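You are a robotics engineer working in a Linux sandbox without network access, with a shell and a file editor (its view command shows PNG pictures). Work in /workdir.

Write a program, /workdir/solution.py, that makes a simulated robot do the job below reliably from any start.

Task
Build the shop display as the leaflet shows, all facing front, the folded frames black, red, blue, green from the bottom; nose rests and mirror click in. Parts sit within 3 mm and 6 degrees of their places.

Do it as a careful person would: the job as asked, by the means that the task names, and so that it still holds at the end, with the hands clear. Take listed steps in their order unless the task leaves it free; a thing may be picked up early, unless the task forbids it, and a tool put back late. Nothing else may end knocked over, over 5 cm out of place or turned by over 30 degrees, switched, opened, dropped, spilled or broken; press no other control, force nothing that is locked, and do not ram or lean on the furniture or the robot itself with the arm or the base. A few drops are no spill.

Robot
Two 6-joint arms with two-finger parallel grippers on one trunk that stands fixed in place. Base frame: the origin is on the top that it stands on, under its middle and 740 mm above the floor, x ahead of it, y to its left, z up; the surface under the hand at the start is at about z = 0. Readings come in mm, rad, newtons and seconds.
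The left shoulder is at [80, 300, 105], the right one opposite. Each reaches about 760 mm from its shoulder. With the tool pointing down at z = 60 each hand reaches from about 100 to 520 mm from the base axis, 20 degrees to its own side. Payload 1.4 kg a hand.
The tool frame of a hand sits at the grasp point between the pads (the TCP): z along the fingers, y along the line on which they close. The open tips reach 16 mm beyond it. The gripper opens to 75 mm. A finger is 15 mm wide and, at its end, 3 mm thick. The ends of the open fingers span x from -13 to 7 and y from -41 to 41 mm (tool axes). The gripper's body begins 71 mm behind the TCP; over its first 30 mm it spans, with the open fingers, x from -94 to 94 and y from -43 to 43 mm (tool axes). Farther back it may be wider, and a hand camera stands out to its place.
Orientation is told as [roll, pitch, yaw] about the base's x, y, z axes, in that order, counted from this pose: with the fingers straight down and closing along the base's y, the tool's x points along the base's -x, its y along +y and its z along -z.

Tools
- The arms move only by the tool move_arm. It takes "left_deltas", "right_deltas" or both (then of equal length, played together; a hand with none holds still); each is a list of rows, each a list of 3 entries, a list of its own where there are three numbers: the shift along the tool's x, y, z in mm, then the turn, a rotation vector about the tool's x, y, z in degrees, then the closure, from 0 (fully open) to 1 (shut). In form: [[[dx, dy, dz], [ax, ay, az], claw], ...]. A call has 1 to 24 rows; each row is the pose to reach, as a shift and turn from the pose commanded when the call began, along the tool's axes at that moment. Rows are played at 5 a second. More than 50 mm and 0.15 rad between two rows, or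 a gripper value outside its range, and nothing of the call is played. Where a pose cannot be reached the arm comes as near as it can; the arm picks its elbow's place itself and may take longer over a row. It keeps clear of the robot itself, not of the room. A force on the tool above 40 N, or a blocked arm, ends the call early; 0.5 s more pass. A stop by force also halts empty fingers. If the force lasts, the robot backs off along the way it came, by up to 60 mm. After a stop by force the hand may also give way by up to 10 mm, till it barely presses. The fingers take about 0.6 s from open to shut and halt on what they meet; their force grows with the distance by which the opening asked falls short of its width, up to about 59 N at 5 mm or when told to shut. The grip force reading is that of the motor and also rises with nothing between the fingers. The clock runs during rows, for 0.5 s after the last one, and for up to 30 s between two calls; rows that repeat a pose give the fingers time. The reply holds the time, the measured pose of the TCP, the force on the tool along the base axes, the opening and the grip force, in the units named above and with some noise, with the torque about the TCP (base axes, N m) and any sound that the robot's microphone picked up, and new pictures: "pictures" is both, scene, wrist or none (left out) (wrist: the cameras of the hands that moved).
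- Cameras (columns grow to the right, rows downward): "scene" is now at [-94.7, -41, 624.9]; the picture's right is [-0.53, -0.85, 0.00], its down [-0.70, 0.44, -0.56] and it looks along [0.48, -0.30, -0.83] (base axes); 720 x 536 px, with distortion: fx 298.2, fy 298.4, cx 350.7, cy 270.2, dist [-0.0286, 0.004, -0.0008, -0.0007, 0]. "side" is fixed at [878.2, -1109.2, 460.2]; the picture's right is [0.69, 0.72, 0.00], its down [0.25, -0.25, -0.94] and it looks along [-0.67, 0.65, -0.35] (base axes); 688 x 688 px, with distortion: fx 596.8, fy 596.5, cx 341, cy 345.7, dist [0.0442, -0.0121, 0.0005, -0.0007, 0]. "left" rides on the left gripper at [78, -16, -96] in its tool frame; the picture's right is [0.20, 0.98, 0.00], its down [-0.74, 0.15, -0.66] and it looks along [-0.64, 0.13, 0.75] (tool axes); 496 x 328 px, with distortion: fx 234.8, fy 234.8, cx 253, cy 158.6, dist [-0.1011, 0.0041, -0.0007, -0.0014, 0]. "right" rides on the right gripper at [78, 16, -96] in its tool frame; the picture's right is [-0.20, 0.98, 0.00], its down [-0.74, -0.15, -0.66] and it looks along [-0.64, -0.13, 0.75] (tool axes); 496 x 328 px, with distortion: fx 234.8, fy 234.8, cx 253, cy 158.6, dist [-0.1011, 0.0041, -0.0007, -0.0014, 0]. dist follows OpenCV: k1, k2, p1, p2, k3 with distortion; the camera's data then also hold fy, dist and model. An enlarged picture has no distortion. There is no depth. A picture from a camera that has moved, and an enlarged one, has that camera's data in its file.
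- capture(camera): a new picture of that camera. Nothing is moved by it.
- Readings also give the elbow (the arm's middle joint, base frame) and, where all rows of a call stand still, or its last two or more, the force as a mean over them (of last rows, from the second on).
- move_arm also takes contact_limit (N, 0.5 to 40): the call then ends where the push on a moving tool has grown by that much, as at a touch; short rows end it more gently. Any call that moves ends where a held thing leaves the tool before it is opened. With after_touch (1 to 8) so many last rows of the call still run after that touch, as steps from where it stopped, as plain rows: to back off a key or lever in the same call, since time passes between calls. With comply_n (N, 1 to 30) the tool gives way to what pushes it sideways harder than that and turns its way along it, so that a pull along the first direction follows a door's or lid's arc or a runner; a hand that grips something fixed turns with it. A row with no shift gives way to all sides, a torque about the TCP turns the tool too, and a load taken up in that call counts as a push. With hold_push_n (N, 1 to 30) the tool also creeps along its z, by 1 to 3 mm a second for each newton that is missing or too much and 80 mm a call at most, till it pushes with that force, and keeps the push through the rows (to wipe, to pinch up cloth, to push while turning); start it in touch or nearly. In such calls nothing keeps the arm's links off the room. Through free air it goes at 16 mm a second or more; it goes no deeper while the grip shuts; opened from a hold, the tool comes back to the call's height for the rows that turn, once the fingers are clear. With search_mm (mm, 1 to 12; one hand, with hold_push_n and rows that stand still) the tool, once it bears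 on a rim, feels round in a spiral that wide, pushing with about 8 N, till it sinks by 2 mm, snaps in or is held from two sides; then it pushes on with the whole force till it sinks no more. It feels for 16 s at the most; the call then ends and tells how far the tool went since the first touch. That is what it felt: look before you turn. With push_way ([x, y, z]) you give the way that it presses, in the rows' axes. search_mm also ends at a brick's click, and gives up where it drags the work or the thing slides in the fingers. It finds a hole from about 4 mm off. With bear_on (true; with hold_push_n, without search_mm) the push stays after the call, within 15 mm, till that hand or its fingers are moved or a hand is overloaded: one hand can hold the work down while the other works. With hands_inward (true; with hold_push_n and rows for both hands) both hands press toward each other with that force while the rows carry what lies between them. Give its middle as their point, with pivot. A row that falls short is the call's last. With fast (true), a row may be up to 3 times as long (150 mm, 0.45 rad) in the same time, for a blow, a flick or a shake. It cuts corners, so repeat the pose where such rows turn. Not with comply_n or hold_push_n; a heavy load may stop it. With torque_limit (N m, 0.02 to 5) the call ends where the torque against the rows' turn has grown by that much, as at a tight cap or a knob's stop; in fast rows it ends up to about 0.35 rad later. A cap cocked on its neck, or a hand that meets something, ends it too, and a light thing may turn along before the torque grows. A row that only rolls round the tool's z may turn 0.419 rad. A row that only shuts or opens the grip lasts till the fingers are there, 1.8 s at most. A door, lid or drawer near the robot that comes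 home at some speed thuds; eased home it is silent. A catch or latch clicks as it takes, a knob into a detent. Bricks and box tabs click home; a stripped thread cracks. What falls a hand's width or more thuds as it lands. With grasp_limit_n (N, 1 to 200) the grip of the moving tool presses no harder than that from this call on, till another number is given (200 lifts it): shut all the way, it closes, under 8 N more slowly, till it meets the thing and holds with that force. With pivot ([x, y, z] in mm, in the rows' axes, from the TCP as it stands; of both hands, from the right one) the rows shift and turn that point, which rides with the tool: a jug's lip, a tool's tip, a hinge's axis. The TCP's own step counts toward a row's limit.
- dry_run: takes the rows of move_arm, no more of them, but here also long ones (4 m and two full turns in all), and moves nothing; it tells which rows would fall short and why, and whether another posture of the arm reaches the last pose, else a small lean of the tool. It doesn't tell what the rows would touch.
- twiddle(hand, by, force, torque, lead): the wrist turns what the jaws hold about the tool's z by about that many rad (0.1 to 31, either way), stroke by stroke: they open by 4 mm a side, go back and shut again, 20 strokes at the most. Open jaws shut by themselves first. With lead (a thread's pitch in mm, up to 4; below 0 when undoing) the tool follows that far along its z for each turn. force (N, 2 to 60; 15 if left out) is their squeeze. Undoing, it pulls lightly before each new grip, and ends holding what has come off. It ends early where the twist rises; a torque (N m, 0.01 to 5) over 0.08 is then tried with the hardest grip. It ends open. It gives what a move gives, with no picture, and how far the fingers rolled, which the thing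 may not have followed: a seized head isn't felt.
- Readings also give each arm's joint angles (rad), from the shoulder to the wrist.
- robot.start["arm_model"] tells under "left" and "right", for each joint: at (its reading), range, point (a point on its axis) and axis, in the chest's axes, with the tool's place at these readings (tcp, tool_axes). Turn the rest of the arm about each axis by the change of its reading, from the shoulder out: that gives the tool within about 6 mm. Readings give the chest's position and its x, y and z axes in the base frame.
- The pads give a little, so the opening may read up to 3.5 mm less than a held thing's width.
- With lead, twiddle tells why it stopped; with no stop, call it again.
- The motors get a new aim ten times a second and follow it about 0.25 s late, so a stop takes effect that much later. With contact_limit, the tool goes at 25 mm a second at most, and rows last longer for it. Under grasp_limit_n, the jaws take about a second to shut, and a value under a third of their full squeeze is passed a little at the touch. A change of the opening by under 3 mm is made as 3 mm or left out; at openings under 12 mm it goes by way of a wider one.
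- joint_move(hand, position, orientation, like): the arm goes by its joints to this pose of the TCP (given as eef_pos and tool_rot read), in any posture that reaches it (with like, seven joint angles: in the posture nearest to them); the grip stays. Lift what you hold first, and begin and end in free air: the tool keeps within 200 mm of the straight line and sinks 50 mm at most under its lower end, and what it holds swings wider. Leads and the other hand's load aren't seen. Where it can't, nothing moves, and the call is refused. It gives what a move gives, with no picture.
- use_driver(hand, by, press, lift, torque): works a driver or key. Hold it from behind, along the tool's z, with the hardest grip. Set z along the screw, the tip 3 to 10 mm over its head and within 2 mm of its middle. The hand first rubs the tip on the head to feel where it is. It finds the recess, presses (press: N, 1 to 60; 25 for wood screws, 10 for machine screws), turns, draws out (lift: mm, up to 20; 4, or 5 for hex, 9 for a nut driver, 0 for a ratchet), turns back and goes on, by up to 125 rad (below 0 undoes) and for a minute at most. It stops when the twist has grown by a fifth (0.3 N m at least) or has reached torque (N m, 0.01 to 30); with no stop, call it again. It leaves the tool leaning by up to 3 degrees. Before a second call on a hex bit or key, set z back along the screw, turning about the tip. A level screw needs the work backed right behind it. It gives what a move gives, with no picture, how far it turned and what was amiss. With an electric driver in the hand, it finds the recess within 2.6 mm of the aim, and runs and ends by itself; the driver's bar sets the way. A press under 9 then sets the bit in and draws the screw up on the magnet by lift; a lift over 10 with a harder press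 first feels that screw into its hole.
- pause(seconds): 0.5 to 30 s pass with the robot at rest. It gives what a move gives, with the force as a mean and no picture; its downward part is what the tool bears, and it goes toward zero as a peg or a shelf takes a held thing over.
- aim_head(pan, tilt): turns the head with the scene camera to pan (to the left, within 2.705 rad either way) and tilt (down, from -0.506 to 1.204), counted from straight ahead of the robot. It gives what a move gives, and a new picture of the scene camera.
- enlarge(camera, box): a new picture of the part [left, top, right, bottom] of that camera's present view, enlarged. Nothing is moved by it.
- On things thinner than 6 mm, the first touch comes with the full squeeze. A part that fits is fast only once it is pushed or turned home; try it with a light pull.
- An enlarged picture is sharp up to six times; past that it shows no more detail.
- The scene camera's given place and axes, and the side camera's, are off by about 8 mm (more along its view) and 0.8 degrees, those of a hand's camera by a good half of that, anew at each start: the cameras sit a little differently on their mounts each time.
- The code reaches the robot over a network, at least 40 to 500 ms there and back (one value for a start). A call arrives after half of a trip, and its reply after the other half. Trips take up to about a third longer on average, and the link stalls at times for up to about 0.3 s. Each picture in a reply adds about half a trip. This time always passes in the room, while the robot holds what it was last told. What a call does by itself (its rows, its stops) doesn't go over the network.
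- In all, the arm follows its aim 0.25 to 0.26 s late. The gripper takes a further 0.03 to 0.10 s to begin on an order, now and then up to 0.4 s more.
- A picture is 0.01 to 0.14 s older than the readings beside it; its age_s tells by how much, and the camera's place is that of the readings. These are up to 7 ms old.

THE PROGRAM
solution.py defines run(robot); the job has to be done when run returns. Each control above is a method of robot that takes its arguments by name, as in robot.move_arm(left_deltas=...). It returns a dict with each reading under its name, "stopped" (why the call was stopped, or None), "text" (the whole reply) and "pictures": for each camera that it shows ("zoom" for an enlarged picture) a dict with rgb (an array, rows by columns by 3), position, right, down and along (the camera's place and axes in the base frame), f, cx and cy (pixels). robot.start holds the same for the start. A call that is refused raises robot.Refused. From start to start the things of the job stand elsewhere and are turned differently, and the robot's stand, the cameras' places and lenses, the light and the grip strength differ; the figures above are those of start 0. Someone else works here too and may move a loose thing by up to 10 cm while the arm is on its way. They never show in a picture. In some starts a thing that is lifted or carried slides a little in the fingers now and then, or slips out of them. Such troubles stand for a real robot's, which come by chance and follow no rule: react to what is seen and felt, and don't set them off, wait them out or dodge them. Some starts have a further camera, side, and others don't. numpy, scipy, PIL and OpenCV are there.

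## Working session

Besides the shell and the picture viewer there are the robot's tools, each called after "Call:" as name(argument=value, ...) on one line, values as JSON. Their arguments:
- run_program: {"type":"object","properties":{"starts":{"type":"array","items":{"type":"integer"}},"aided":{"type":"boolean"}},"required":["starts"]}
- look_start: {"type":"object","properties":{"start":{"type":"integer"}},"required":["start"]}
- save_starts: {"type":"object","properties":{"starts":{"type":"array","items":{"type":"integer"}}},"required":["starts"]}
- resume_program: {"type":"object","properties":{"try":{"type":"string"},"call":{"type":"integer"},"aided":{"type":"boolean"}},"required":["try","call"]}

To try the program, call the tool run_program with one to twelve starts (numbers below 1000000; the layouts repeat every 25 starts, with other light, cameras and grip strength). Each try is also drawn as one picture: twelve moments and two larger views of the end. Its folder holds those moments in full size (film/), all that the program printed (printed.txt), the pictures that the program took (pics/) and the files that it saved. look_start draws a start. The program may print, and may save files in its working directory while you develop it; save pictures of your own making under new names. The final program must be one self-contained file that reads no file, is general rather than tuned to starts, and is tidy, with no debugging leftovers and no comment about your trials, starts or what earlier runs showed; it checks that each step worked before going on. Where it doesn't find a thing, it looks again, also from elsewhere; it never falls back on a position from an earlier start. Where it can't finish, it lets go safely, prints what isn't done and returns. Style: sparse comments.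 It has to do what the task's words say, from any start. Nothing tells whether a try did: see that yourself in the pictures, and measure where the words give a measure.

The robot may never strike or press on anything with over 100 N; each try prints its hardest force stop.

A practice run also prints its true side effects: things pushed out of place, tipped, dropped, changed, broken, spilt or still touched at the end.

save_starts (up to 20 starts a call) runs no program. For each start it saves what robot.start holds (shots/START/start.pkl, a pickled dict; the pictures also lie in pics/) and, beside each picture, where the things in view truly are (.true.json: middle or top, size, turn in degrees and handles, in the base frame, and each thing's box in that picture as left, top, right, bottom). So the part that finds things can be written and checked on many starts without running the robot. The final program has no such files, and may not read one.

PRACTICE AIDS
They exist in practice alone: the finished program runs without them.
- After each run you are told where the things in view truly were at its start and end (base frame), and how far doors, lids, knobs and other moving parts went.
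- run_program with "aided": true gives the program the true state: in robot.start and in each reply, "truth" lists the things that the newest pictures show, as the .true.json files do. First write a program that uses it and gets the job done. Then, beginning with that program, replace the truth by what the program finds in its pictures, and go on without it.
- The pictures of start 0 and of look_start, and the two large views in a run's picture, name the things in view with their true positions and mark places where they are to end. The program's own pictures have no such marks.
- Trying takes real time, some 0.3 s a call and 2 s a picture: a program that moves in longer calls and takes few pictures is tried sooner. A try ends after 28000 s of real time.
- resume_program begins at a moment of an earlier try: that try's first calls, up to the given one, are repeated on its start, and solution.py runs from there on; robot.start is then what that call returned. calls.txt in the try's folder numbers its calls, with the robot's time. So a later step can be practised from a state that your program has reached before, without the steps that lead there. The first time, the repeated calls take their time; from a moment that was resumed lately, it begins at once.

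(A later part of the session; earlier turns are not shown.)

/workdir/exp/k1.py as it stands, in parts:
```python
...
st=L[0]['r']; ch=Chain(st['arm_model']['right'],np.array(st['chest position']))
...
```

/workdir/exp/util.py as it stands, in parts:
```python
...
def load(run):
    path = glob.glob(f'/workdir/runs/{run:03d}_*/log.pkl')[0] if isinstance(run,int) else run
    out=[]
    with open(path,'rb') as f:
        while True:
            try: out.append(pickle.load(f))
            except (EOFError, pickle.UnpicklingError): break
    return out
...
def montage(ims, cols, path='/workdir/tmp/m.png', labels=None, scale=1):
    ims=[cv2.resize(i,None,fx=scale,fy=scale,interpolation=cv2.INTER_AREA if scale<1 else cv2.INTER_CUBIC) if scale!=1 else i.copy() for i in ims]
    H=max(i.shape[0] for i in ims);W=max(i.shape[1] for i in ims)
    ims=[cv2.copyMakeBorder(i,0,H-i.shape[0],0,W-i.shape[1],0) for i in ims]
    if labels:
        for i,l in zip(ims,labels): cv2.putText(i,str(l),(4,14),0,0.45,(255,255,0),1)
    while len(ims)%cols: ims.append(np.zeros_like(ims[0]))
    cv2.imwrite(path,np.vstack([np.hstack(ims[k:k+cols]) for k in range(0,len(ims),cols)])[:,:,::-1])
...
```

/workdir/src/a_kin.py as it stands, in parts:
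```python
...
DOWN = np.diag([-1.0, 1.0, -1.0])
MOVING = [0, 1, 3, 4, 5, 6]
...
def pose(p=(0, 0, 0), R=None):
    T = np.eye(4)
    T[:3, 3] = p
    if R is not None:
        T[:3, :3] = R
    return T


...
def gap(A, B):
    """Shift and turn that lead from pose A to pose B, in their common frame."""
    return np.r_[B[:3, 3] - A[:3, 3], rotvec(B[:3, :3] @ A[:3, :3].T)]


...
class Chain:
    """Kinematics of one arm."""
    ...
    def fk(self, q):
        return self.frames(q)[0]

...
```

```bash
cd /workdir; cat src/c_parts.py; cat exp/common.py exp/util.py exp/vis.py exp/lay.py
```

```text
# ---------------------------------------------------------------- the parts (mm; x to the front, z up)

MIDDLE = -15.0
PANEL_Y = 83.0
RUN, RISE = 58.0, 30.0
SLAB = 5.5
FRAME_COLOURS = ('black', 'red', 'blue', 'green')


def around(c, size):
    return c - size / 2, c + size / 2


def peg(x, length, width, z0, z1, paint, chamfer=1.5):
    """Upright peg from z0 to its chamfered end at z1."""
    span, neck = around(x, length) + around(0, width), z1 - math.copysign(chamfer, z1 - z0)
    return [block(*span, z0, neck, paint), block(*span, neck, z1, paint, 0, chamfer)]


def plinth_shape():
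    holes = [around(x, 30.8) + around(MIDDLE + y, 8.8) for x in (-85, 75) for y in (-PANEL_Y, PANEL_Y)]
    holes += [around(132, 4.8) + around(MIDDLE, 90.8), around(-90, 8.6) + around(100, 8.6)]
    floor = block(-145, 145, -120, 120, -20, -12, Paint((40, 28, 22), WALNUT.side))
    return Shape(pierced(-145, 145, -120, 120, -12, 0, holes, WALNUT) + [floor], [block(-145, 145, -120, 120, -20, 0, WALNUT)])


def shelf_shape():
    holes = [around(2, 16.8) + around(y, 8.8) for y in (-PANEL_Y, PANEL_Y)] + [around(12, 6.6) + around(0, 8.6)]
    lips = [block(-22, -19, -96, 96, SLAB, 10.4, WHITE), block(19.2, 22, -96, 96, SLAB, 10.4, BRASS)]
    return Shape(pierced(-22, 22, -96, 96, 0, SLAB, holes, WHITE) + lips, [block(-22, 22, -96, 96, 0, SLAB, WHITE)] + lips)


def panel_shape():
    solids = [block(-127, -105, -4, 4, 0, 139, BEECH)]
    for k in range(4):
        top = 16 + k * RISE
        solids += [block(69 - k * RUN, 127 - k * RUN, -4, 4, 0, top, BEECH)] + peg(107.1 - k * RUN, 16, 8, top, top + 10.2, BEECH, 1.4)
    for s in (-1, 1):
        outline = [(-116 + s * x, z) for x, z in ((11, 139), (2.4, 139), (2.4, 160), (3.5, 161), (11, 161))]
        solids.append(prism(outline, 1, -4, 4, BEECH))
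    return Shape(solids + peg(-73.5, 30, 8, 0, -12, BEECH) + peg(86.5, 30, 8, 0, -12, BEECH))


def rest_shape():
    half = [(10.5, 0), (9.5, 9), (5.6, 14.9), (2, 18)]
    return Shape([prism(half + [(-y, z) for y, z in half[::-1]], 0, -5.5, 5.5, BRASS)] + peg(0, 6, 8, 0, -5, BRASS, 1))


MIRROR_DISC = pose([-9.35, 0, 159.2], ry(-14))


def mirror_shape():
    c, n = MIRROR_DISC[:3, 3], MIRROR_DISC[:3, 0]
    stand = [rod([0, 0, 0], [0, 0, 5.8], 8.65, BRASS, 16), rod([0, 0, 0], [0, 0, 128], 3.8, BRASS, 12)]
    disc = [rod(c - 3.65 * n, c + 3.65 * n, (21, 34.8), BRASS, 24, (0, 0, 1)), rod(c, c + 3.8 * n, (19, 32.8), UNKNOWN, 12, (0, 0, 1))]
    return Shape(stand + disc + peg(0, 8, 8, 0, -10, BRASS))


def board_shape(width, height, face):
    y = width / 2
    return Shape([block(-2, 2, -y, y, 0, height, WHITE), block(-2.05, 2.05, 2 - y, y - 2, 2, height - 2, Paint(face, face))])


def holder_shape(length, width, height):
    return Shape([block(*around(0, length), *around(0, width), 0, height, WHITE)])


def frame_shape(half_width, half_height, squareness, bridge, top, side):
    """Folded spectacles; the origin lies under the bridge."""
    paint = Paint(top, side, creases=False)
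    t = (np.arange(16) + 0.5) * math.pi / 8
    y, z = (np.sign(v) * np.abs(v) ** (2 / squareness) for v in (np.cos(t), np.sin(t)))
    y, z = 34.6 + half_width * y, 1.95 + half_height * (1 + z)
    inner, outer = 35.6 - half_width, 32.6 + half_width
    solids = tube([(0, -inner, bridge - 2), (1, -3, bridge), (1, 3, bridge), (0, inner, bridge - 2)], (1.95, 2.3), paint)
    for s, fold in ((1, 8), (-1, 0)):
        hinge, along = np.array([-9.65, s * 66.1, 31.7]), rz(fold) @ [0, -s, 0] * [-1, 1, 1]
        solids += tube(np.c_[-y ** 2 / 910, s * y, z], (1.95, 2.3), paint, closed=True)
        solids += tube([(-4, s * outer, 31.7), (-5, s * 66.5, 31.7), hinge], (2, 2.2), paint, (0, 0, 1))
        solids += tube([hinge + d * along - [0, 0, drop] for d, drop in ((0, 0), (82, 0), (98, 7.2), (121, 29.6))], (2.6, 1.7), paint)
    outline = [(3.3, -12), (3.3, 12), (-2, 69), (-12, 69), (-28.5, -55), (-12, -69), (-2, -69)]
    return Shape(solids, [prism(outline, 2, 0, 2 * half_height + 4, paint)])


SHAPES = {
    'plinth': plinth_shape(), 'shelf': shelf_shape(), 'panel': panel_shape(), 'rest': rest_shape(), 'mirror': mirror_shape(),
    'header': board_shape(200, 70, (25, 35, 60)), 'plate': board_shape(90, 36, (75, 25, 22)),
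    'rack': holder_shape(239, 88.6, 15.3), 'strip': holder_shape(316, 44, 13.3),
    'header holder': holder_shape(28, 220, 13.3), 'plate holder': holder_shape(28, 120, 13.3),
    'black': frame_shape(25.7, 19.1, 3.9, 30.4, (55, 48, 45), (25, 22, 20)),
    'red': frame_shape(26.1, 17.5, 2.75, 28, (185, 35, 28), (100, 20, 15)),
    'blue': frame_shape(24.7, 21, 2.1, 33, (50, 62, 150), (20, 25, 85)),
    'green': frame_shape(25.7, 19.1, 3.9, 30.4, (45, 112, 55), (18, 55, 28)),
}


# ---------------------------------------------------------------- the robot's own body

def finger_shape(s):
    """In the tool's axes, with the pad at y = 0."""
    cuts = ((16, -5.2, 6, 0.15, 3), (0.5, -17.6, 7, 0, 4.95), (-14.6, -30.8, 8.3, 0.85, 6.7), (-50, -63, 9.2, 2.75, 20.8))
    rings = [[(back, s * a, z), (front, s * a, z), (front, s * b, z), (back, s * b, z)] for z, back, front, a, b in cuts]
    root = block(-100, 9.3, *sorted((s * 2, s * 25)), -66, -50, UNKNOWN)
    heel = prism([(-50, -32), (-100, -47), (-100, -50), (-50, -50)], 1, *sorted((s * 2, s * 12)), UNKNOWN)
    return Shape([Solid(a, b, FINGER) for a, b in zip(rings, rings[1:])] + [root, heel])


def hand_shape(s):
    return Shape([block(-98, 11, -43, 43, -82, -64, UNKNOWN), block(-98, -70, -15, 15, -106, -82, UNKNOWN),
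                  rod([-44, 0, -82], [-44, 0, -190], 30, UNKNOWN, 8), rod([-20, 0, -122], [80, s * 16, -118], 5, UNKNOWN, 4),
                  rod([80, s * 16.4, -100], [96, s * 19.6, -119], 13, UNKNOWN, 4, (0, 1, 0))])


def link_shapes(base):
    """Shapes that ride on the first four joints, as they lie with the arm at REFERENCE."""
    def limb(*rods):
        return Shape([rod(base + p, base + q, r, UNKNOWN, 8) for p, q, r in rods])
    return [limb(([0, 0, 0], [0, 0, 70], 40), ([20, -45, 105], [20, 45, 105], 42)),
            limb(([20, 0, 105], [20, 0, 369], 33), ([20, -42, 369], [20, 42, 369], 40)),
            limb(([20, 0, 369], [50, 0, 440], 40), ([30, 0, 429], [265, 0, 429], 33)),
            limb(([265, -42, 429], [265, 42, 429], 40), ([339, 0, 460], [339, 0, 535], 38), ([265, 0, 440], [339, 0, 490], 30))]
import pickle, time, os, sys

class Logged:
    """Development wrapper: records calls, readings and pictures."""
    def __init__(self, robot):
        self._r = robot
        self.start = robot.start
        self.Refused = robot.Refused
        self.f = open('log.pkl', 'wb')
        self.tag = ''
        self.n = 0
        self._save('start', {}, robot.start)
    def _save(self, name, kw, r):
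        d = {k: v for k, v in r.items() if k != 'pictures'}
        d['pictures'] = {c: dict(p, rgb=cv2.imencode('.png', p['rgb'])[1]) for c, p in (r.get('pictures') or {}).items()}
        pickle.dump(dict(n=self.n, name=name, kw=kw, r=d, tag=self.tag, t=time.time()), self.f)
        self.f.flush()
    def note(self, name, **kw):
        pickle.dump(dict(n=self.n, name=name, kw=kw, r={'pictures': {}}, tag=self.tag, t=time.time()), self.f)
        self.f.flush()
    def __getattr__(self, name):
        fn = getattr(self._r, name)
        def call(**kw):
            r = fn(**kw)
            self.n += 1
            self._save(name, kw, r)
            return r
        return call

class Simple:
    def __init__(self, robot, side):
        self.robot, self.side = robot, side
        st = robot.start
        self.chain = Chain(st['arm_model'][side], np.array(st['chest position']))
        self.cmd = None
        self.claw = 0
        self.r = st
    def sync(self, T):
        self.r = self.robot.joint_move(hand=self.side, position=T[:3,3].tolist(), orientation=Rotation.from_matrix(T[:3,:3]@DOWN).as_euler('xyz').tolist())
        self.cmd = T
        self.q = self.chain.solve(T)[0]
    def rows(self, poses, **kw):
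        for k in range(0, len(poses), 24):
            part = poses[k:k+24]
            rows = []
            for T in part:
                D = inv(self.cmd) @ T
                rows.append([D[:3,3].tolist(), np.degrees(rotvec(D[:3,:3])).tolist(), self.claw])
            last = k + 24 >= len(poses)
            self.r = self.robot.move_arm(**{self.side+'_deltas': rows}, **(kw if last else {}))
            if self.r['stopped']: print('stopped', self.r['stopped'])
            self.cmd = part[-1]
        self.q = self.chain.ik(self.cmd, self.q)[0]
        return self.r
    def goq(self, q, hold=2, **kw):
        n = 1
        while True:
            P = [self.chain.fk(self.q + (q - self.q) * i / n) for i in range(n + 1)]
            G = np.array([gap(a, b) for a, b in zip(P, P[1:])])
            if np.linalg.norm(G[:, :3], axis=1).max() < 45 and np.linalg.norm(G[:, 3:], axis=1).max() < 0.14: break
            n += 1
        return self.rows(P[1:] + P[-1:] * hold, **kw)
    def go(self, T, **kw):
        q, miss = self.chain.solve(T)
        if miss > 0.5: print('miss', T[:3,3], miss)
        return self.goq(q, **kw)
    def line(self, T, step=30, hold=2, **kw):
        d = gap(self.cmd, T)
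        n = int(max(np.linalg.norm(d[:3]) / step, np.linalg.norm(d[3:]) / 0.14)) + 1
        return self.rows([nudge(self.cmd, d * i / n) for i in range(1, n + 1)] + [T] * hold, **kw)
    def read(self):
        return pose(self.r[self.side+'_eef_pos'], Rotation.from_euler('xyz', self.r[self.side+'_tool_rot']).as_matrix() @ DOWN)
    def joints(self):
        return np.array(self.r[self.side+'_joint angles'])[MOVING]

def proj(p, P):
    d = np.asarray(P, float) - p['position']
    x, y, z = d @ p['right'], d @ p['down'], d @ p['along']
    x, y = x / z, y / z
    k = p.get('dist', [0, 0])
    r2 = x * x + y * y
    s = 1 + k[0] * r2 + k[1] * r2 * r2
    return p['cx'] + p['f'] * x * s, p['cy'] + p['f'] * y * s

def zoom_at(robot, cam, p, P, z):
    h, w = p['rgb'].shape[:2]
    u, v = proj(p, P)
    a, b = w / z / 2, h / z / 2
    u, v = min(max(u, a), w - a), min(max(v, b), h - b)
    return robot.enlarge(camera=cam, box=[int(u - a), int(v - b), int(u + a), int(v + b)])
import sys; sys.path.insert(0,'/workdir/src')
from a_kin import *
import pickle, glob
np.set_printoptions(precision=2, suppress=True, linewidth=200)
def load(run):
    path = glob.glob(f'/workdir/runs/{run:03d}_*/log.pkl')[0] if isinstance(run,int) else run
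    out=[]
    with open(path,'rb') as f:
        while True:
            try: out.append(pickle.load(f))
            except (EOFError, pickle.UnpicklingError): break
    return out
def pics(L, tag=None):
    out=[]
    for e in L:
        if tag is None or e['tag']==tag:
            for c,p in e['r']['pictures'].items():
                out.append(dict(p, rgb=cv2.imdecode(p['rgb'],1), cam=e['kw'].get('camera',c), kind=c, n=e['n'], r=e['r'], tag=e['tag']))
    return out
def montage(ims, cols, path='/workdir/tmp/m.png', labels=None, scale=1):
    ims=[cv2.resize(i,None,fx=scale,fy=scale,interpolation=cv2.INTER_AREA if scale<1 else cv2.INTER_CUBIC) if scale!=1 else i.copy() for i in ims]
    H=max(i.shape[0] for i in ims);W=max(i.shape[1] for i in ims)
    ims=[cv2.copyMakeBorder(i,0,H-i.shape[0],0,W-i.shape[1],0) for i in ims]
    if labels:
        for i,l in zip(ims,labels): cv2.putText(i,str(l),(4,14),0,0.45,(255,255,0),1)
    while len(ims)%cols: ims.append(np.zeros_like(ims[0]))
    cv2.imwrite(path,np.vstack([np.hstack(ims[k:k+cols]) for k in range(0,len(ims),cols)])[:,:,::-1])
def show(P, cols, **kw):
    montage([p['rgb'] for p in P], cols, labels=[p['n'] for p in P], **kw)
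def scatter(series, xr, yr, w=330, h=260, title=''):
    im=np.full((h,w,3),255,np.uint8)
    X=lambda x:int((x-xr[0])/(xr[1]-xr[0])*(w-1)); Y=lambda y:int((yr[1]-y)/(yr[1]-yr[0])*(h-1))
    def ticks(r):
        s=10**np.floor(np.log10((r[1]-r[0])/3)); s=s*(5 if (r[1]-r[0])/s>20 else 2 if (r[1]-r[0])/s>10 else 1)
        return np.arange(np.ceil(r[0]/s)*s,r[1],s)
    for t in ticks(xr): cv2.line(im,(X(t),0),(X(t),h),(220,220,220) if t else (120,120,120),1); cv2.putText(im,'%g'%t,(X(t),h-3),0,0.3,(0,0,0))
    for t in ticks(yr): cv2.line(im,(0,Y(t)),(w,Y(t)),(220,220,220) if t else (120,120,120),1); cv2.putText(im,'%g'%t,(0,Y(t)),0,0.3,(0,0,0))
    for (x,y),c in zip(series,[(255,0,0),(0,160,0),(0,0,255),(200,0,200),(0,170,170),(0,0,0)]):
        for a,b in zip(x,y): cv2.circle(im,(X(a),Y(b)),2,c,-1)
    cv2.putText(im,title,(30,12),0,0.4,(0,0,0))
    return im
from util import *
exec(open('/workdir/src/b_vision.py').read())
exec(open('/workdir/src/c_parts.py').read())
def rectify(view, origin, ex, ey, w, h, res):
    """picture on the plane origin + a*ex + b*ey, a in w, b in h"""
    a,b=np.meshgrid(np.arange(w[0],w[1],res),np.arange(h[0],h[1],res))
    P=np.array(origin)+a[...,None]*np.array(ex)+b[...,None]*np.array(ey)
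    uv,_=view.project(P)
    im=cv2.remap(view.rgb,uv[...,0].astype('f4'),uv[...,1].astype('f4'),cv2.INTER_CUBIC)
    return im
def grid(im,w,h,res,step=10,lab=2):
    im=im.copy()
    ov=im.copy()
    for a in np.arange(np.ceil(w[0]/step)*step,w[1],step):
        x=int(round((a-w[0])/res)); cv2.line(ov,(x,0),(x,im.shape[0]),(0,255,255),1)
    for b in np.arange(np.ceil(h[0]/step)*step,h[1],step):
        y=int(round((b-h[0])/res)); cv2.line(ov,(0,y),(im.shape[1],y),(0,255,255),1)
    im=cv2.addWeighted(im,0.75,ov,0.25,0)
    for a in np.arange(np.ceil(w[0]/step/lab)*step*lab,w[1],step*lab):
        cv2.putText(im,'%g'%a,(int((a-w[0])/res)-8,10),0,0.35,(255,255,255),1)
    for b in np.arange(np.ceil(h[0]/step/lab)*step*lab,h[1],step*lab):
        cv2.putText(im,'%g'%b,(0,int((b-h[0])/res)+4),0,0.35,(255,255,255),1)
    return im
def overlay(view, fit=None, scale=1, marks=None):
    im=cv2.resize(view.rgb,None,fx=scale,fy=scale,interpolation=cv2.INTER_CUBIC)
    for m in (marks if marks is not None else fit.marks):
        if m.view is not view: continue
        uv=view.project(apply(m.body.world(),m.local()))[0]
        good=getattr(m,'good',np.ones(len(uv),bool))
        for p,g in zip(uv,good):
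            cv2.circle(im,tuple(np.round(((p+0.5)*scale-0.5)*16).astype(int)),16,(0,255,255) if g else (255,0,255),-1,cv2.LINE_AA,4)
    return im
def wire(view, bodies, scale=1, im=None, col=(255,0,255)):
    if im is None: im=cv2.resize(view.rgb,None,fx=scale,fy=scale,interpolation=cv2.INTER_CUBIC)
    for b in bodies:
        E=apply(b.world(),b.shape.edges)
        t=np.linspace(0,1,7)[None,:,None]
        P=E[:,:1]*(1-t)+E[:,1:]*t
        uv,z=view.project(P)
        for l,zz in zip(uv,z):
            if zz.min()>10 and np.abs(l).max()<5000: cv2.polylines(im,[np.round(((l+0.5)*scale-0.5)*16).astype(np.int32)],False,col,1,cv2.LINE_AA,4)
    return im
import json,glob
def layout(k):
    out={}
    for f in sorted(glob.glob(f'/workdir/shots/{k}/pics/*.true.json')):
        tr=json.load(open(f)); tr=tr['things'] if isinstance(tr,dict) else tr
        for t in tr: out[(t['name'],tuple(t.get('centre',t.get('top'))))]=t
    return list(out.values())
if __name__=='__main__':
    for k in range(12):
        L=layout(k)
        print(k,[(t['centre'][:2],t['yaw']-90) for t in L if 'plinth' in t['name']],[(t['name'][4:6],int(t['centre'][0]),int(t['centre'][1]),int(t['yaw']-90)) for t in L if 'frame' in t['name']])
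```

```bash
cd /workdir; cat exp/r1.py exp/r2.py exp/r4.py exp/r5.py; cat exp/k3.py; cat exp/e4.py
```

```text
from vis import *
import time
st=pickle.load(open('/workdir/shots/0/start.pkl','rb'))
class A:
    def __init__(s,side):
        s.c=Chain(st['arm_model'][side],np.array(st['chest position'])); s.sign=1 if side=='right' else -1
        s.L=link_shapes(s.c.point[0]*[1,1,0]); s.ref=[inv(T) for T in s.c.links(REFERENCE)]
        s.hand=hand_shape(s.sign); s.f=[finger_shape(1),finger_shape(-1)]
    def parts(s,q,op):
        L=s.c.links(q); T=L[5]@s.c.tool
        return [(s.L[i],L[i]@s.ref[i]) for i in range(4)]+[(s.hand,T),(s.f[0],T@pose([0,op/2,0])),(s.f[1],T@pose([0,-op/2,0]))]
R,Lf=A('right'),A('left')
def display(P,upto):
    out=[(SHAPES['plinth'],P)]
    out+=[(SHAPES['panel'],P@pose([-11.5,MIDDLE+y,0])) for y in (-83,83)]
    for k in range(4):
        if upto>k: out.append((SHAPES['shelf'],P@pose([93.6-58*k,MIDDLE,16+30*k])))
        if upto>4+k: out.append((SHAPES['rest'],P@pose([105.6-58*k,MIDDLE,21.5+30*k])))
    if upto>8: out.append((SHAPES['header'],P@pose([-127.5,MIDDLE,139])))
    if upto>9: out.append((SHAPES['mirror'],P@pose([-90,100,0])))
    return out
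FIX=[(SHAPES['strip'],pose([280,95,0])),(SHAPES['header holder'],pose([115,-65,0])),(SHAPES['rack'],pose([285,-530,0]))]
POLE=(Shape([rod([0,0,0],[0,0,60],48,UNKNOWN,8),rod([0,0,60],[-60,0,600],25,UNKNOWN,8)]),np.eye(4))
if __name__=='__main__':
    ims=[]
    for cam in ('side','scene'):
        p=st['pictures'][cam]; v=View(p,Node('c',None,camera_pose(p)))
        B=[Node('x',s,T) for a,sd in ((R,'right'),(Lf,'left')) for s,T in a.parts(np.array(st[sd+'_joint angles'])[MOVING],75)]+[Node('p',*POLE)]
        im=wire(v,B,2.5); ims.append(im[150:1100,650:1720] if cam=='side' else im[100:1340,:1200])
    montage(ims,2,scale=.85)
    print({k:len(s.hull.points) for k,s in SHAPES.items()},[len(s.points) for s,_ in R.parts(REFERENCE,75)])
    q=np.array(st['right_joint angles'])[MOVING]; D=display(pose([300,-330,20]),10)
    t=time.time()
    for i in range(20): d=distance(R.parts(q-[0,.1,0,0,0,0],75)[1:],D,20)
    print(d,(time.time()-t)/20)
from r1 import *
import itertools
POLE=(Shape([rod([0,0,0],[0,0,60],48,UNKNOWN,8),rod([0,0,60],[-130,0,520],25,UNKNOWN,8)]),np.eye(4))
def grip(pad,yaw,tilt,base=np.eye(4)):
    return base@pose(pad,rz(yaw)@ry(tilt)@DOWN)@pose([0,0,-8])
def ev(a,T,obs,op,own=None):
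    q,miss=a.c.solve(T)
    if miss>1: return -miss/100,-99,q
    P=a.parts(q,op)
    d=distance(P[1:],obs+[POLE],30)
    if own is not None: d=min(d,distance(P[1:5],own,30))
    return a.c.margin(q),d,q
def up(T,h): return nudge(T,np.array([0,0,h,0,0,0]))
PL=[pose([266,-345,20],rz(6)),pose([266,-313,20],rz(-6)),pose([290,-330,20]),pose([316,-324,20])]
if __name__=='__main__':
  for P in PL:
    print('plinth',P[:2,3])
    D=display(P,8); H=P@pose([-127.5,MIDDLE,139]); H0=pose([115,-65,3])
    for a,nm in ((R,'R'),(Lf,'L')):
        res=[]
        for s,z,yaw,tilt in itertools.product((-90,-65,-30,0,30,65,90),(20,40,60),(90,-90),range(-80,81,10)):
            G=grip([0,s,z],yaw,tilt)
            m1,d1,q=ev(a,up(H,30)@G,D,20,[(SHAPES['header'],up(H,30))])
            if m1<0.02 or d1<3: continue
            m2,d2,_=ev(a,H@G,D,20)
            if m2<0.02 or d2<3: continue
            m3,d3,q3=ev(a,H0@G,FIX+D+[(SHAPES['mirror'],pose([140,95,13.3]))],20)
            res.append((s,z,yaw,tilt,round(min(m1,m2),2),round(min(d1,d2)),'pick',round(m3,2),round(d3),q))
        ok=[r for r in res if r[7]>0.02 and r[8]>3]
        print(nm,len(res),len(ok))
        for r in sorted(ok,key=lambda r:-min(r[4]*100,r[5],r[7]*100,r[8]))[:6]: print('  ',*r)
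        if not ok:
            for r in sorted(res,key=lambda r:-min(r[4]*100,r[5]))[:6]: print('  x',*r)
from r2 import *
def grip(pad,yaw,tilt,pitch=0):
    return pose(pad,ry(-pitch)@rz(yaw)@ry(tilt)@DOWN)@pose([0,0,-8])
def search(a,shape,src,dst,grips,obs_src,obs_dst,op,lift=20,n=5,label='',cost=lambda k:0):
    res=[]
    for key,G in grips:
        m1,d1,q=ev(a,up(dst,lift)@G,obs_dst,op,[(shape,up(dst,lift))])
        if m1<0.02: continue
        m2,d2,_=ev(a,dst@G,obs_dst,op)
        if m2<0.02: continue
        m3,d3,q3=ev(a,src@G,obs_src,op) if src is not None else (1,30,q)
        res.append((key,round(min(m1,m2),2),round(min(d1,d2),1),'pick',round(m3,2),round(d3,1),q))
    sc=lambda r:min(r[1]*100,r[2],r[4]*100,r[5])
    print(label,len(res),sum(sc(r)>2 for r in res))
    for r in sorted(res,key=lambda r:-min(sc(r),6)+cost(r[0]))[:n]: print('    ',*r)
    return res
if __name__=='__main__':
  for P in PL:
    print('plinth',P[:2,3])
    D=display(P,10); k=3
    F=P@pose([105.6-58*k,MIDDLE,21.5+30*k])
    g=[((s,yaw,t,p),grip([-8,s,33],yaw,t,p)) for s in (-40,-20,0,20,40) for yaw in (-90,90) for t in range(-45,46,15) for p in (0,5,10,15)]
    search(R,SHAPES['black'],None,F,g,D,D,30,lift=12,label='frame%d'%k,n=5,cost=lambda k:k[3]*.1+abs(k[2])*.02)
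from r4 import *
from lay import layout
PLS=[[pose(t['centre'][:2]+[20],rz(t['yaw']-90)) for t in layout(k) if 'plinth' in t['name']][0] for k in range(12)]
if __name__=='__main__':
  for P in PLS+PL[1:2]:
    print('plinth',P[:2,3],round(heading(P)))
    D=display(P,10); k=3
    F=P@pose([105.6-58*k,MIDDLE,21.5+30*k])
    g=[((s,yaw,t,p),grip([-6,s,35],yaw,t,p)) for s in (-48,-60) for yaw in (-90,) for t in range(-35,11,10) for p in (0,4,8,12)]
    search(R,SHAPES['black'],None,F,g,D,D,19,lift=12,label='frame%d'%k,n=3,cost=lambda k:k[3]*.1+abs(k[2])*.02)
from ba import *
from scipy.optimize import least_squares
L=load(4); st=L[0]['r']; ch=Chain(st['arm_model']['right'],np.array(st['chest position']))
D=pickle.load(open('k1.pkl','rb'))
P=[p for p in pics(L) if p['kind']=='right' and 0<p['n']<45]
X=np.mean([d[2] for d in D],0); X[:3,:3]=ortho(X[:3,:3])
def grav(q):
    T,p,a=ch.frames(q)
    ms=[(1.2,(p[1]+p[2])/2,1),(1.0,(p[2]+p[3])/2,2),(0.4,p[4],3),(0.4,p[5],4),(0.7,apply(T,[-44,0,-90]),5)]
    return np.array([sum(np.cross(c-p[j],[0,0,-9.81*m])@a[j] for m,c,k in ms if k>=j) for j in range(6)])/1000
Qs={'joints':[d[0] for d in D],'cam':[ch.ik(camera_pose(p)@inv(X),d[0],False)[0] for p,d in zip(P,D)],'eef':[ch.ik(camera_pose(p)@inv(d[2]),d[0],False)[0] for p,d in zip(P,D)]}
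print('cam-joints',np.std(np.array(Qs['cam'])-Qs['joints'],0)*1e3,'eef-joints',np.std(np.array(Qs['eef'])-Qs['joints'],0)*1e3)
print(np.array([step_of(ch.fk(d[0])@X,camera_pose(p))*[1,1,1,1e3,1e3,1e3] for p,d in zip(P,D)])[::3])
for name,Q in Qs.items():
  GG=[grav(q) for q in Q]
  def res(x,mode):
    R=[]
    for q,g,(_,T,_,cov) in zip(Q,GG,D):
        dq=x[:6]+(x[18:24]*g if mode>0 else 0)
        b=ch.point[0]
        R.append(step_of(T,moved(pose(b)@moved(np.eye(4),x[12:18])@pose(-b)@ch.fk(q+dq)@X,x[6:12])))
    return np.array(R)
  for mode in (0,1):
    s=least_squares(lambda x:np.r_[(res(x,mode)*[1,1,1,300,300,300]).ravel(),x[:6]/0.05*.3,x[6:9]/4*.3,x[9:12]/.01*.3,x[12:15]/5*.3,x[15:18]/.02*.3,x[18:]/0.02*.3],np.zeros(24))
    R=res(s.x,mode)*[1,1,1,57,57,57]
    print(name,mode,s.x[:6]*1e3,s.x[6:12]*[1,1,1,57,57,57],s.x[12:18]*[1,1,1,57,57,57],s.x[18:]*1e3,'\n     rms',R.std(0))
def run(robot):
    robot = Logged(robot)
    R, L = Simple(robot, 'right'), Simple(robot, 'left')
    side = robot.start['pictures']['side']
    R.sync(pose([300, -300, 150], DOWN))
    L.sync(pose([300, 300, 120], DOWN))
    robot.tag = 'side'
    for P, z in (([434,-629,20], 6), ([362,-717,21], 6), ([275,-717,21], 6), ([227,-694,23], 6), ([115,-685,20], 6), ([283,-530,40], 2.5)):
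        zoom_at(robot, 'side', side, P, z)
    robot.tag = 'fingers'
    for A, T in ((R, pose([230,-324,70], ry(15)@DOWN)), (L, pose([230,300,70], ry(15)@DOWN))):
        for claw in (0, 0.5, 0.85, 1):
            A.claw = claw
            r = A.go(T, hold=5, pictures='wrist')
            robot.enlarge(camera=A.side, box=[150, 100, 350, 232])
            if claw in (0.85, 1):
                robot.enlarge(camera=A.side, box=[200, 115, 300, 181])
            if claw == 0:
                robot.enlarge(camera=A.side, box=[135, 110, 235, 176])
                robot.enlarge(camera=A.side, box=[275, 110, 375, 176])
    robot.tag = 'press'
    for A, T in ((L, pose([330,300,25], DOWN)), (L, pose([330,380,25], rz(90)@ry(-25)@DOWN))):
        A.go(pose([330,300,80], DOWN)); A.go(nudge(T, np.array([0,0,30,0,0,0])))
        A.line(T)
        for dz in (10, 15, 20, 30, 40, 50, 30, 0):
            A.line(nudge(T, np.array([0,0,-dz,0,0,0])), step=5, hold=4)
            robot.note('press', cmd=A.cmd, side=A.side, reply={k: v for k, v in A.r.items() if k not in ('pictures', 'truth')})
    L.claw = 0
    L.go(pose([300,300,120], DOWN))
    robot.tag = 'mirror'
    for T in (pose([190,220,170], rz(-100)@ry(-30)@DOWN), pose([260,200,110], rz(-115)@ry(-15)@DOWN)):
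        r = L.go(T, pictures='wrist'); p = r['pictures']['left']
        for P, z in (([140,95,173], 3), ([140,95,30], 3)):
            zoom_at(robot, 'left', p, P, z)
    L.go(pose([300,300,120], DOWN))
    robot.tag = 'frames'
    R.claw = 0
    R.go(pose([330,-330,160], DOWN))
    R.go(pose([330,-330,260], ry(-35)@DOWN))
    R.go(pose([330,-650,260], rz(-50)@ry(-35)@DOWN))
    for p0, yaw, tilt, pts in (([440,-640,100], -50, 15, [[434,-629,20],[362,-717,20]]), ([360,-720,90], -90, 12, [[362,-717,20]]), ([270,-730,100], -90, 0, [[275,-717,20],[227,-694,20]]),
                         ([220,-720,100], -90, 0, [[227,-694,20],[275,-717,20]]), ([260,-700,100], -150, 0, [[227,-694,20],[115,-685,20]]), ([330,-710,100], -150, 0, [[275,-717,20]]), ([340,-715,100], -10, 10, [[362,-717,20]])):
        r = R.go(pose(p0, rz(yaw)@ry(-tilt)@DOWN), hold=4, pictures='wrist'); p = r['pictures']['right']
        for P in pts:
            zoom_at(robot, 'right', p, P, 2.2)
```

View /workdir/start0/pics/000_scene.png

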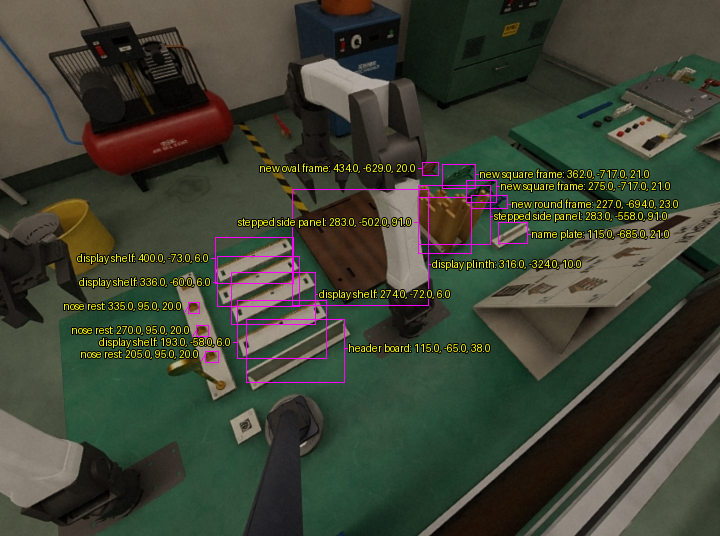

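View /workdir/start0/pics/000_side.png

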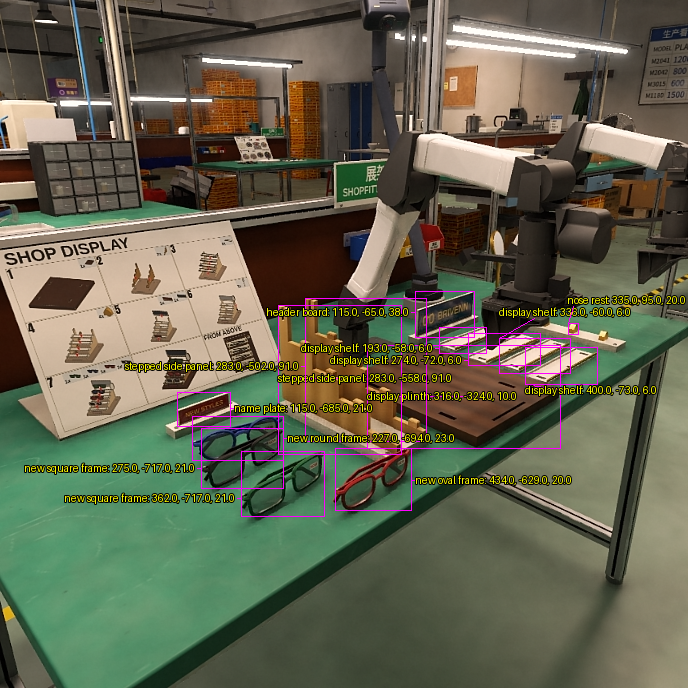

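```bash
cd /workdir/exp; cat > c1.py <<'EOF'
from util import *
L=load(4); st=L[0]['r']; ch=Chain(st['arm_model']['right'],np.array(st['chest position']))
E=[e for e in L if e['name']=='move_arm' and 'right_deltas' in e['kw']]
r=E[5]['r']; print({k:v for k,v in r.items() if k not in('pictures','truth','text')}); print(r['text'][:900])
print({k:v for k,v in list(r['pictures'].values())[0].items() if k!='rgb'})
D=[]
for e in E:
    r=e['r']; q=np.array(r['right_joint angles'])[MOVING]
    T=pose(r['right_eef_pos'],Rotation.from_euler('xyz',r['right_tool_rot']).as_matrix()@DOWN)
    D.append(gap(ch.fk(q),T)*[1,1,1,1e3,1e3,1e3])
print(np.mean(D,0),np.std(D,0),np.abs(D).max(0))
print([k for k in st if k not in r])
print(ch.point, ch.axis)
EOF
python c1.py; sed -n 1,40p k1.py; cat h1.py | head -40
```

```text
{'stopped': None, 'clock': 21.7, 'left_eef_pos': [381.0, 296.3, 143.2], 'left_tool_rot': [-0.01, 0.01, 0.007], 'left_wrist_force': [0.3, -0.2, -1.2], 'left_mean force': [0.02, -0.3, -1.12], 'left_wrist_torque': [-0.01, -0.03, 0.03], 'left_opening': 75.0, 'left_gripper_force': 0.0, 'left_joint angles': [0.005, 0.379, 0.0, 1.302, 1.471, 1.56, 0.012], 'left_elbow': [177.1, 299.0, 350.1], 'right_eef_pos': [260.7, -322.6, 161.5], 'right_tool_rot': [0.005, 0.012, -0.011], 'right_wrist_force': [2.9, 0.2, 1.0], 'right_mean force': [2.12, 0.44, 1.46], 'right_wrist_torque': [0.01, 0.02, -0.02], 'right_opening': 75.0, 'right_gripper_force': 0.1, 'right_joint angles': [-0.096, -0.08, 0.0, 1.759, 1.475, 1.567, -0.086], 'right_elbow': [59.2, -299.8, 368.1], "right joints allow a turn about the tool's z of": [2.269, -2.094], 'chest position': [-0.0, 0.0, 104.9], 'chest axes': [[1.0, 0.0, 0.0], [0.0, 1.0, 0.0], [0.0, 0.0, 1.0]], 'head pan, tilt': [-0.56, 0.974]}
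clock: 21.7
left_eef_pos: [381.0, 296.3, 143.2]
left_tool_rot: [-0.01, 0.01, 0.007]
left_wrist_force: [0.3, -0.2, -1.2]
left_mean force: [0.02, -0.3, -1.12]
left_wrist_torque: [-0.01, -0.03, 0.03]
left_opening: 75.0
left_gripper_force: 0.0
left_joint angles: [0.005, 0.379, 0.0, 1.302, 1.471, 1.56, 0.012]
left_elbow: [177.1, 299.0, 350.1]
right_eef_pos: [260.7, -322.6, 161.5]
right_tool_rot: [0.005, 0.012, -0.011]
right_wrist_force: [2.9, 0.2, 1.0]
right_mean force: [2.12, 0.44, 1.46]
right_wrist_torque: [0.01, 0.02, -0.02]
right_opening: 75.0
right_gripper_force: 0.1
right_joint angles: [-0.096, -0.08, 0.0, 1.759, 1.475, 1.567, -0.086]
right_elbow: [59.2, -299.8, 368.1]
right joints allow a turn about the tool's z of: [2.269, -2.094]
chest position: [-0.0, 0.0, 104.9]
chest axes: [[1.0, 0.0, 0.0], [0.0, 1.0, 0.0], [0.0, 0.0, 1.0]]
head pan, tilt: [-0.56, 0.974]
{'position': array([ 183. , -306.1,  258.2]), 'right': array([0.21, 0.98, 0.  ]), 'down': array([ 0.75, -0.16,  0.65]), 'along': array([ 0.63, -0.13, -0.76]), 'f': 234.8, 'cx': 253.0, 'cy': 158.6, 'fy': 234.8, 'dist': array([-0.1,  0. , -0. , -0. ,  0. ]), 'model': 'radial', 'age_s': 0.025}
[ 0.02  0.01  0.12  0.11 -0.01  0.24] [0.26 0.18 0.22 0.74 0.98 0.81] [0.6  0.53 0.55 1.94 1.96 2.07]
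['arm_model']
[[  60.  -300.    64. ]
 [  80.  -299.8  104.9]
 [ 192.7 -298.8  343.7]
 [ 444.1 -296.6  364.6]
 [ 483.  -296.2  290.3]
 [ 443.3 -296.3  255.3]] [[ 0.    0.    1.  ]
 [-0.01  1.    0.  ]
 [-0.01  1.    0.  ]
 [-0.01  1.    0.  ]
 [-1.   -0.01  0.01]
 [-0.01  0.01 -1.  ]]
from ba import *
L=load(4)
P=[p for p in pics(L) if p['kind']=='right' and 0<p['n']<45]
S=scene0(); B=list(S.values())
st=L[0]['r']; ch=Chain(st['arm_model']['right'],np.array(st['chest position']))
out=[]
for p in P:
    c=Node('w',None,camera_pose(p),cov=spread(6,2.5)); v=[View(p,c)]
    f=Fit(v,B,B,[c]); f.search(); f.search(); f.refine(); f.refine(4); f.refine(3)
    r=p['r']; T=pose(r['right_eef_pos'],Rotation.from_euler('xyz',r['right_tool_rot']).as_matrix()@DOWN)
    q=np.array(r['right_joint angles'])[MOVING]
    X=inv(T)@camera_pose(p)
    qt=ch.ik(c.T@inv(X),q,False)[0]
    print(p['n'],q,'%.2f'%f.share(),'tcp err',gap(T,c.T@inv(X))*[1,1,1,57,57,57],'dq',((qt-q)*1e3).round(0),'sd',np.sqrt(np.diag(f.cov))[[0,2,3]]*[1,1,57])
    out.append((q,c.T,X,f.cov))
pickle.dump(out,open('k1.pkl','wb'))
print(X)
from ba import *
L=load(4)
P={p['n']:p for p in pics(L)}
D=pickle.load(open('k1.pkl','rb'))
X=np.mean([d[2] for d in D],0); X[:3,:3]=ortho(X[:3,:3]); X=moved(X,np.r_[2.25,-4.5,0.8,np.radians([.15,-.08,-.35])])
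print(X)
S=scene0(); B=list(S.values())
c=Node('side',None,camera_pose(P[72]),cov=spread(8,.8)); v=[View(P[n],c) for n in (72,74,75,76,73)]
f=Fit(v,B,B,[c]); f.search(); f.refine(); f.refine(4)
T={n:D[i][1]@inv(X) for i,n in enumerate((4,6,8,10,12))}
w,h,res=(-125,105),(-215,30),0.3
ims=[]
def rect(n,o,ex,w,h=h):
    t=T[n]; return grid(np.clip(rectify(View(P[n],c),apply(t,o),t[:3,:3]@ex,t[:3,2],w,h,res)*2.2,0,255).astype('u1'),w,h,res)
ims.append(rect(10,[0,0,0],[1,0,0],w)); ims.append(rect(8,[0,-37.5,0],[1,0,0],(-110,30)));ims.append(rect(6,[0,0,0],[0,1,0],(-90,90)))
cv2.imwrite('/workdir/tmp/m.png',np.hstack(ims)[:,:,::-1])
```

```bash
cd /workdir/exp; python - <<'EOF'
from util import *
S=[pickle.load(open(f'/workdir/shots/{k}/start.pkl','rb')) for k in range(12)]
montage([s['pictures']['scene']['rgb'] for s in S],4,scale=0.55)
for s in S: print(s['right_eef_pos'],s['left_eef_pos'],s['head pan, tilt'],np.round(s['pictures']['scene']['position']),s['pictures']['scene']['f'],s['pictures']['scene']['rgb'].shape,s['chest position'])
EOF
```

```text
[398.4, -294.9, 124.8] [397.3, 293.6, 117.7] [-0.56, 0.974] [-95. -41. 625.] 298.2 (536, 720, 3) [-0.0, 0.0, 104.9]
[397.5, -294.5, 124.8] [397.7, 294.6, 106.2] [-0.499, 1.019] [-95. -35. 622.] 392.5 (536, 720, 3) [-0.1, -0.0, 104.9]
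[397.5, -294.7, 124.7] [397.1, 294.4, 117.1] [-0.534, 1.009] [-96. -38. 622.] 376.9 (536, 720, 3) [-0.1, -0.1, 105.0]
[397.7, -294.0, 125.0] [395.6, 293.7, 118.5] [-0.522, 0.958] [-92. -39. 626.] 321.2 (536, 720, 3) [-0.0, 0.0, 105.1]
[398.1, -294.5, 125.8] [397.6, 293.4, 118.6] [-0.593, 1.023] [-99. -41. 621.] 364.3 (536, 720, 3) [-0.0, 0.0, 104.8]
[397.6, -295.0, 125.2] [397.1, 294.0, 118.1] [-0.557, 1.011] [-97. -39. 622.] 327.0 (536, 720, 3) [0.1, 0.2, 105.0]
[398.1, -294.7, 125.9] [398.1, 294.4, 119.9] [-0.476, 0.972] [-91. -35. 625.] 400.0 (536, 720, 3) [0.0, -0.1, 105.0]
[397.7, -295.1, 125.0] [397.3, 294.2, 126.9] [-0.508, 0.977] [-93. -37. 625.] 327.2 (536, 720, 3) [0.0, 0.1, 104.8]
[397.9, -294.6, 125.0] [394.5, 294.2, 118.7] [-0.508, 0.953] [-91. -38. 627.] 373.4 (536, 720, 3) [0.1, -0.1, 105.2]
[397.6, -294.1, 124.9] [397.2, 294.2, 117.9] [-0.391, 0.96] [-88. -30. 626.] 293.8 (536, 720, 3) [-0.0, -0.0, 105.1]
[398.0, -294.4, 124.7] [395.1, 293.7, 119.2] [-0.464, 0.981] [-91. -34. 624.] 302.0 (536, 720, 3) [-0.1, -0.1, 104.9]
[397.3, -294.4, 124.6] [396.7, 293.7, 116.7] [-0.557, 0.993] [-96. -40. 624.] 328.7 (536, 720, 3) [-0.1, 0.0, 105.1]
```

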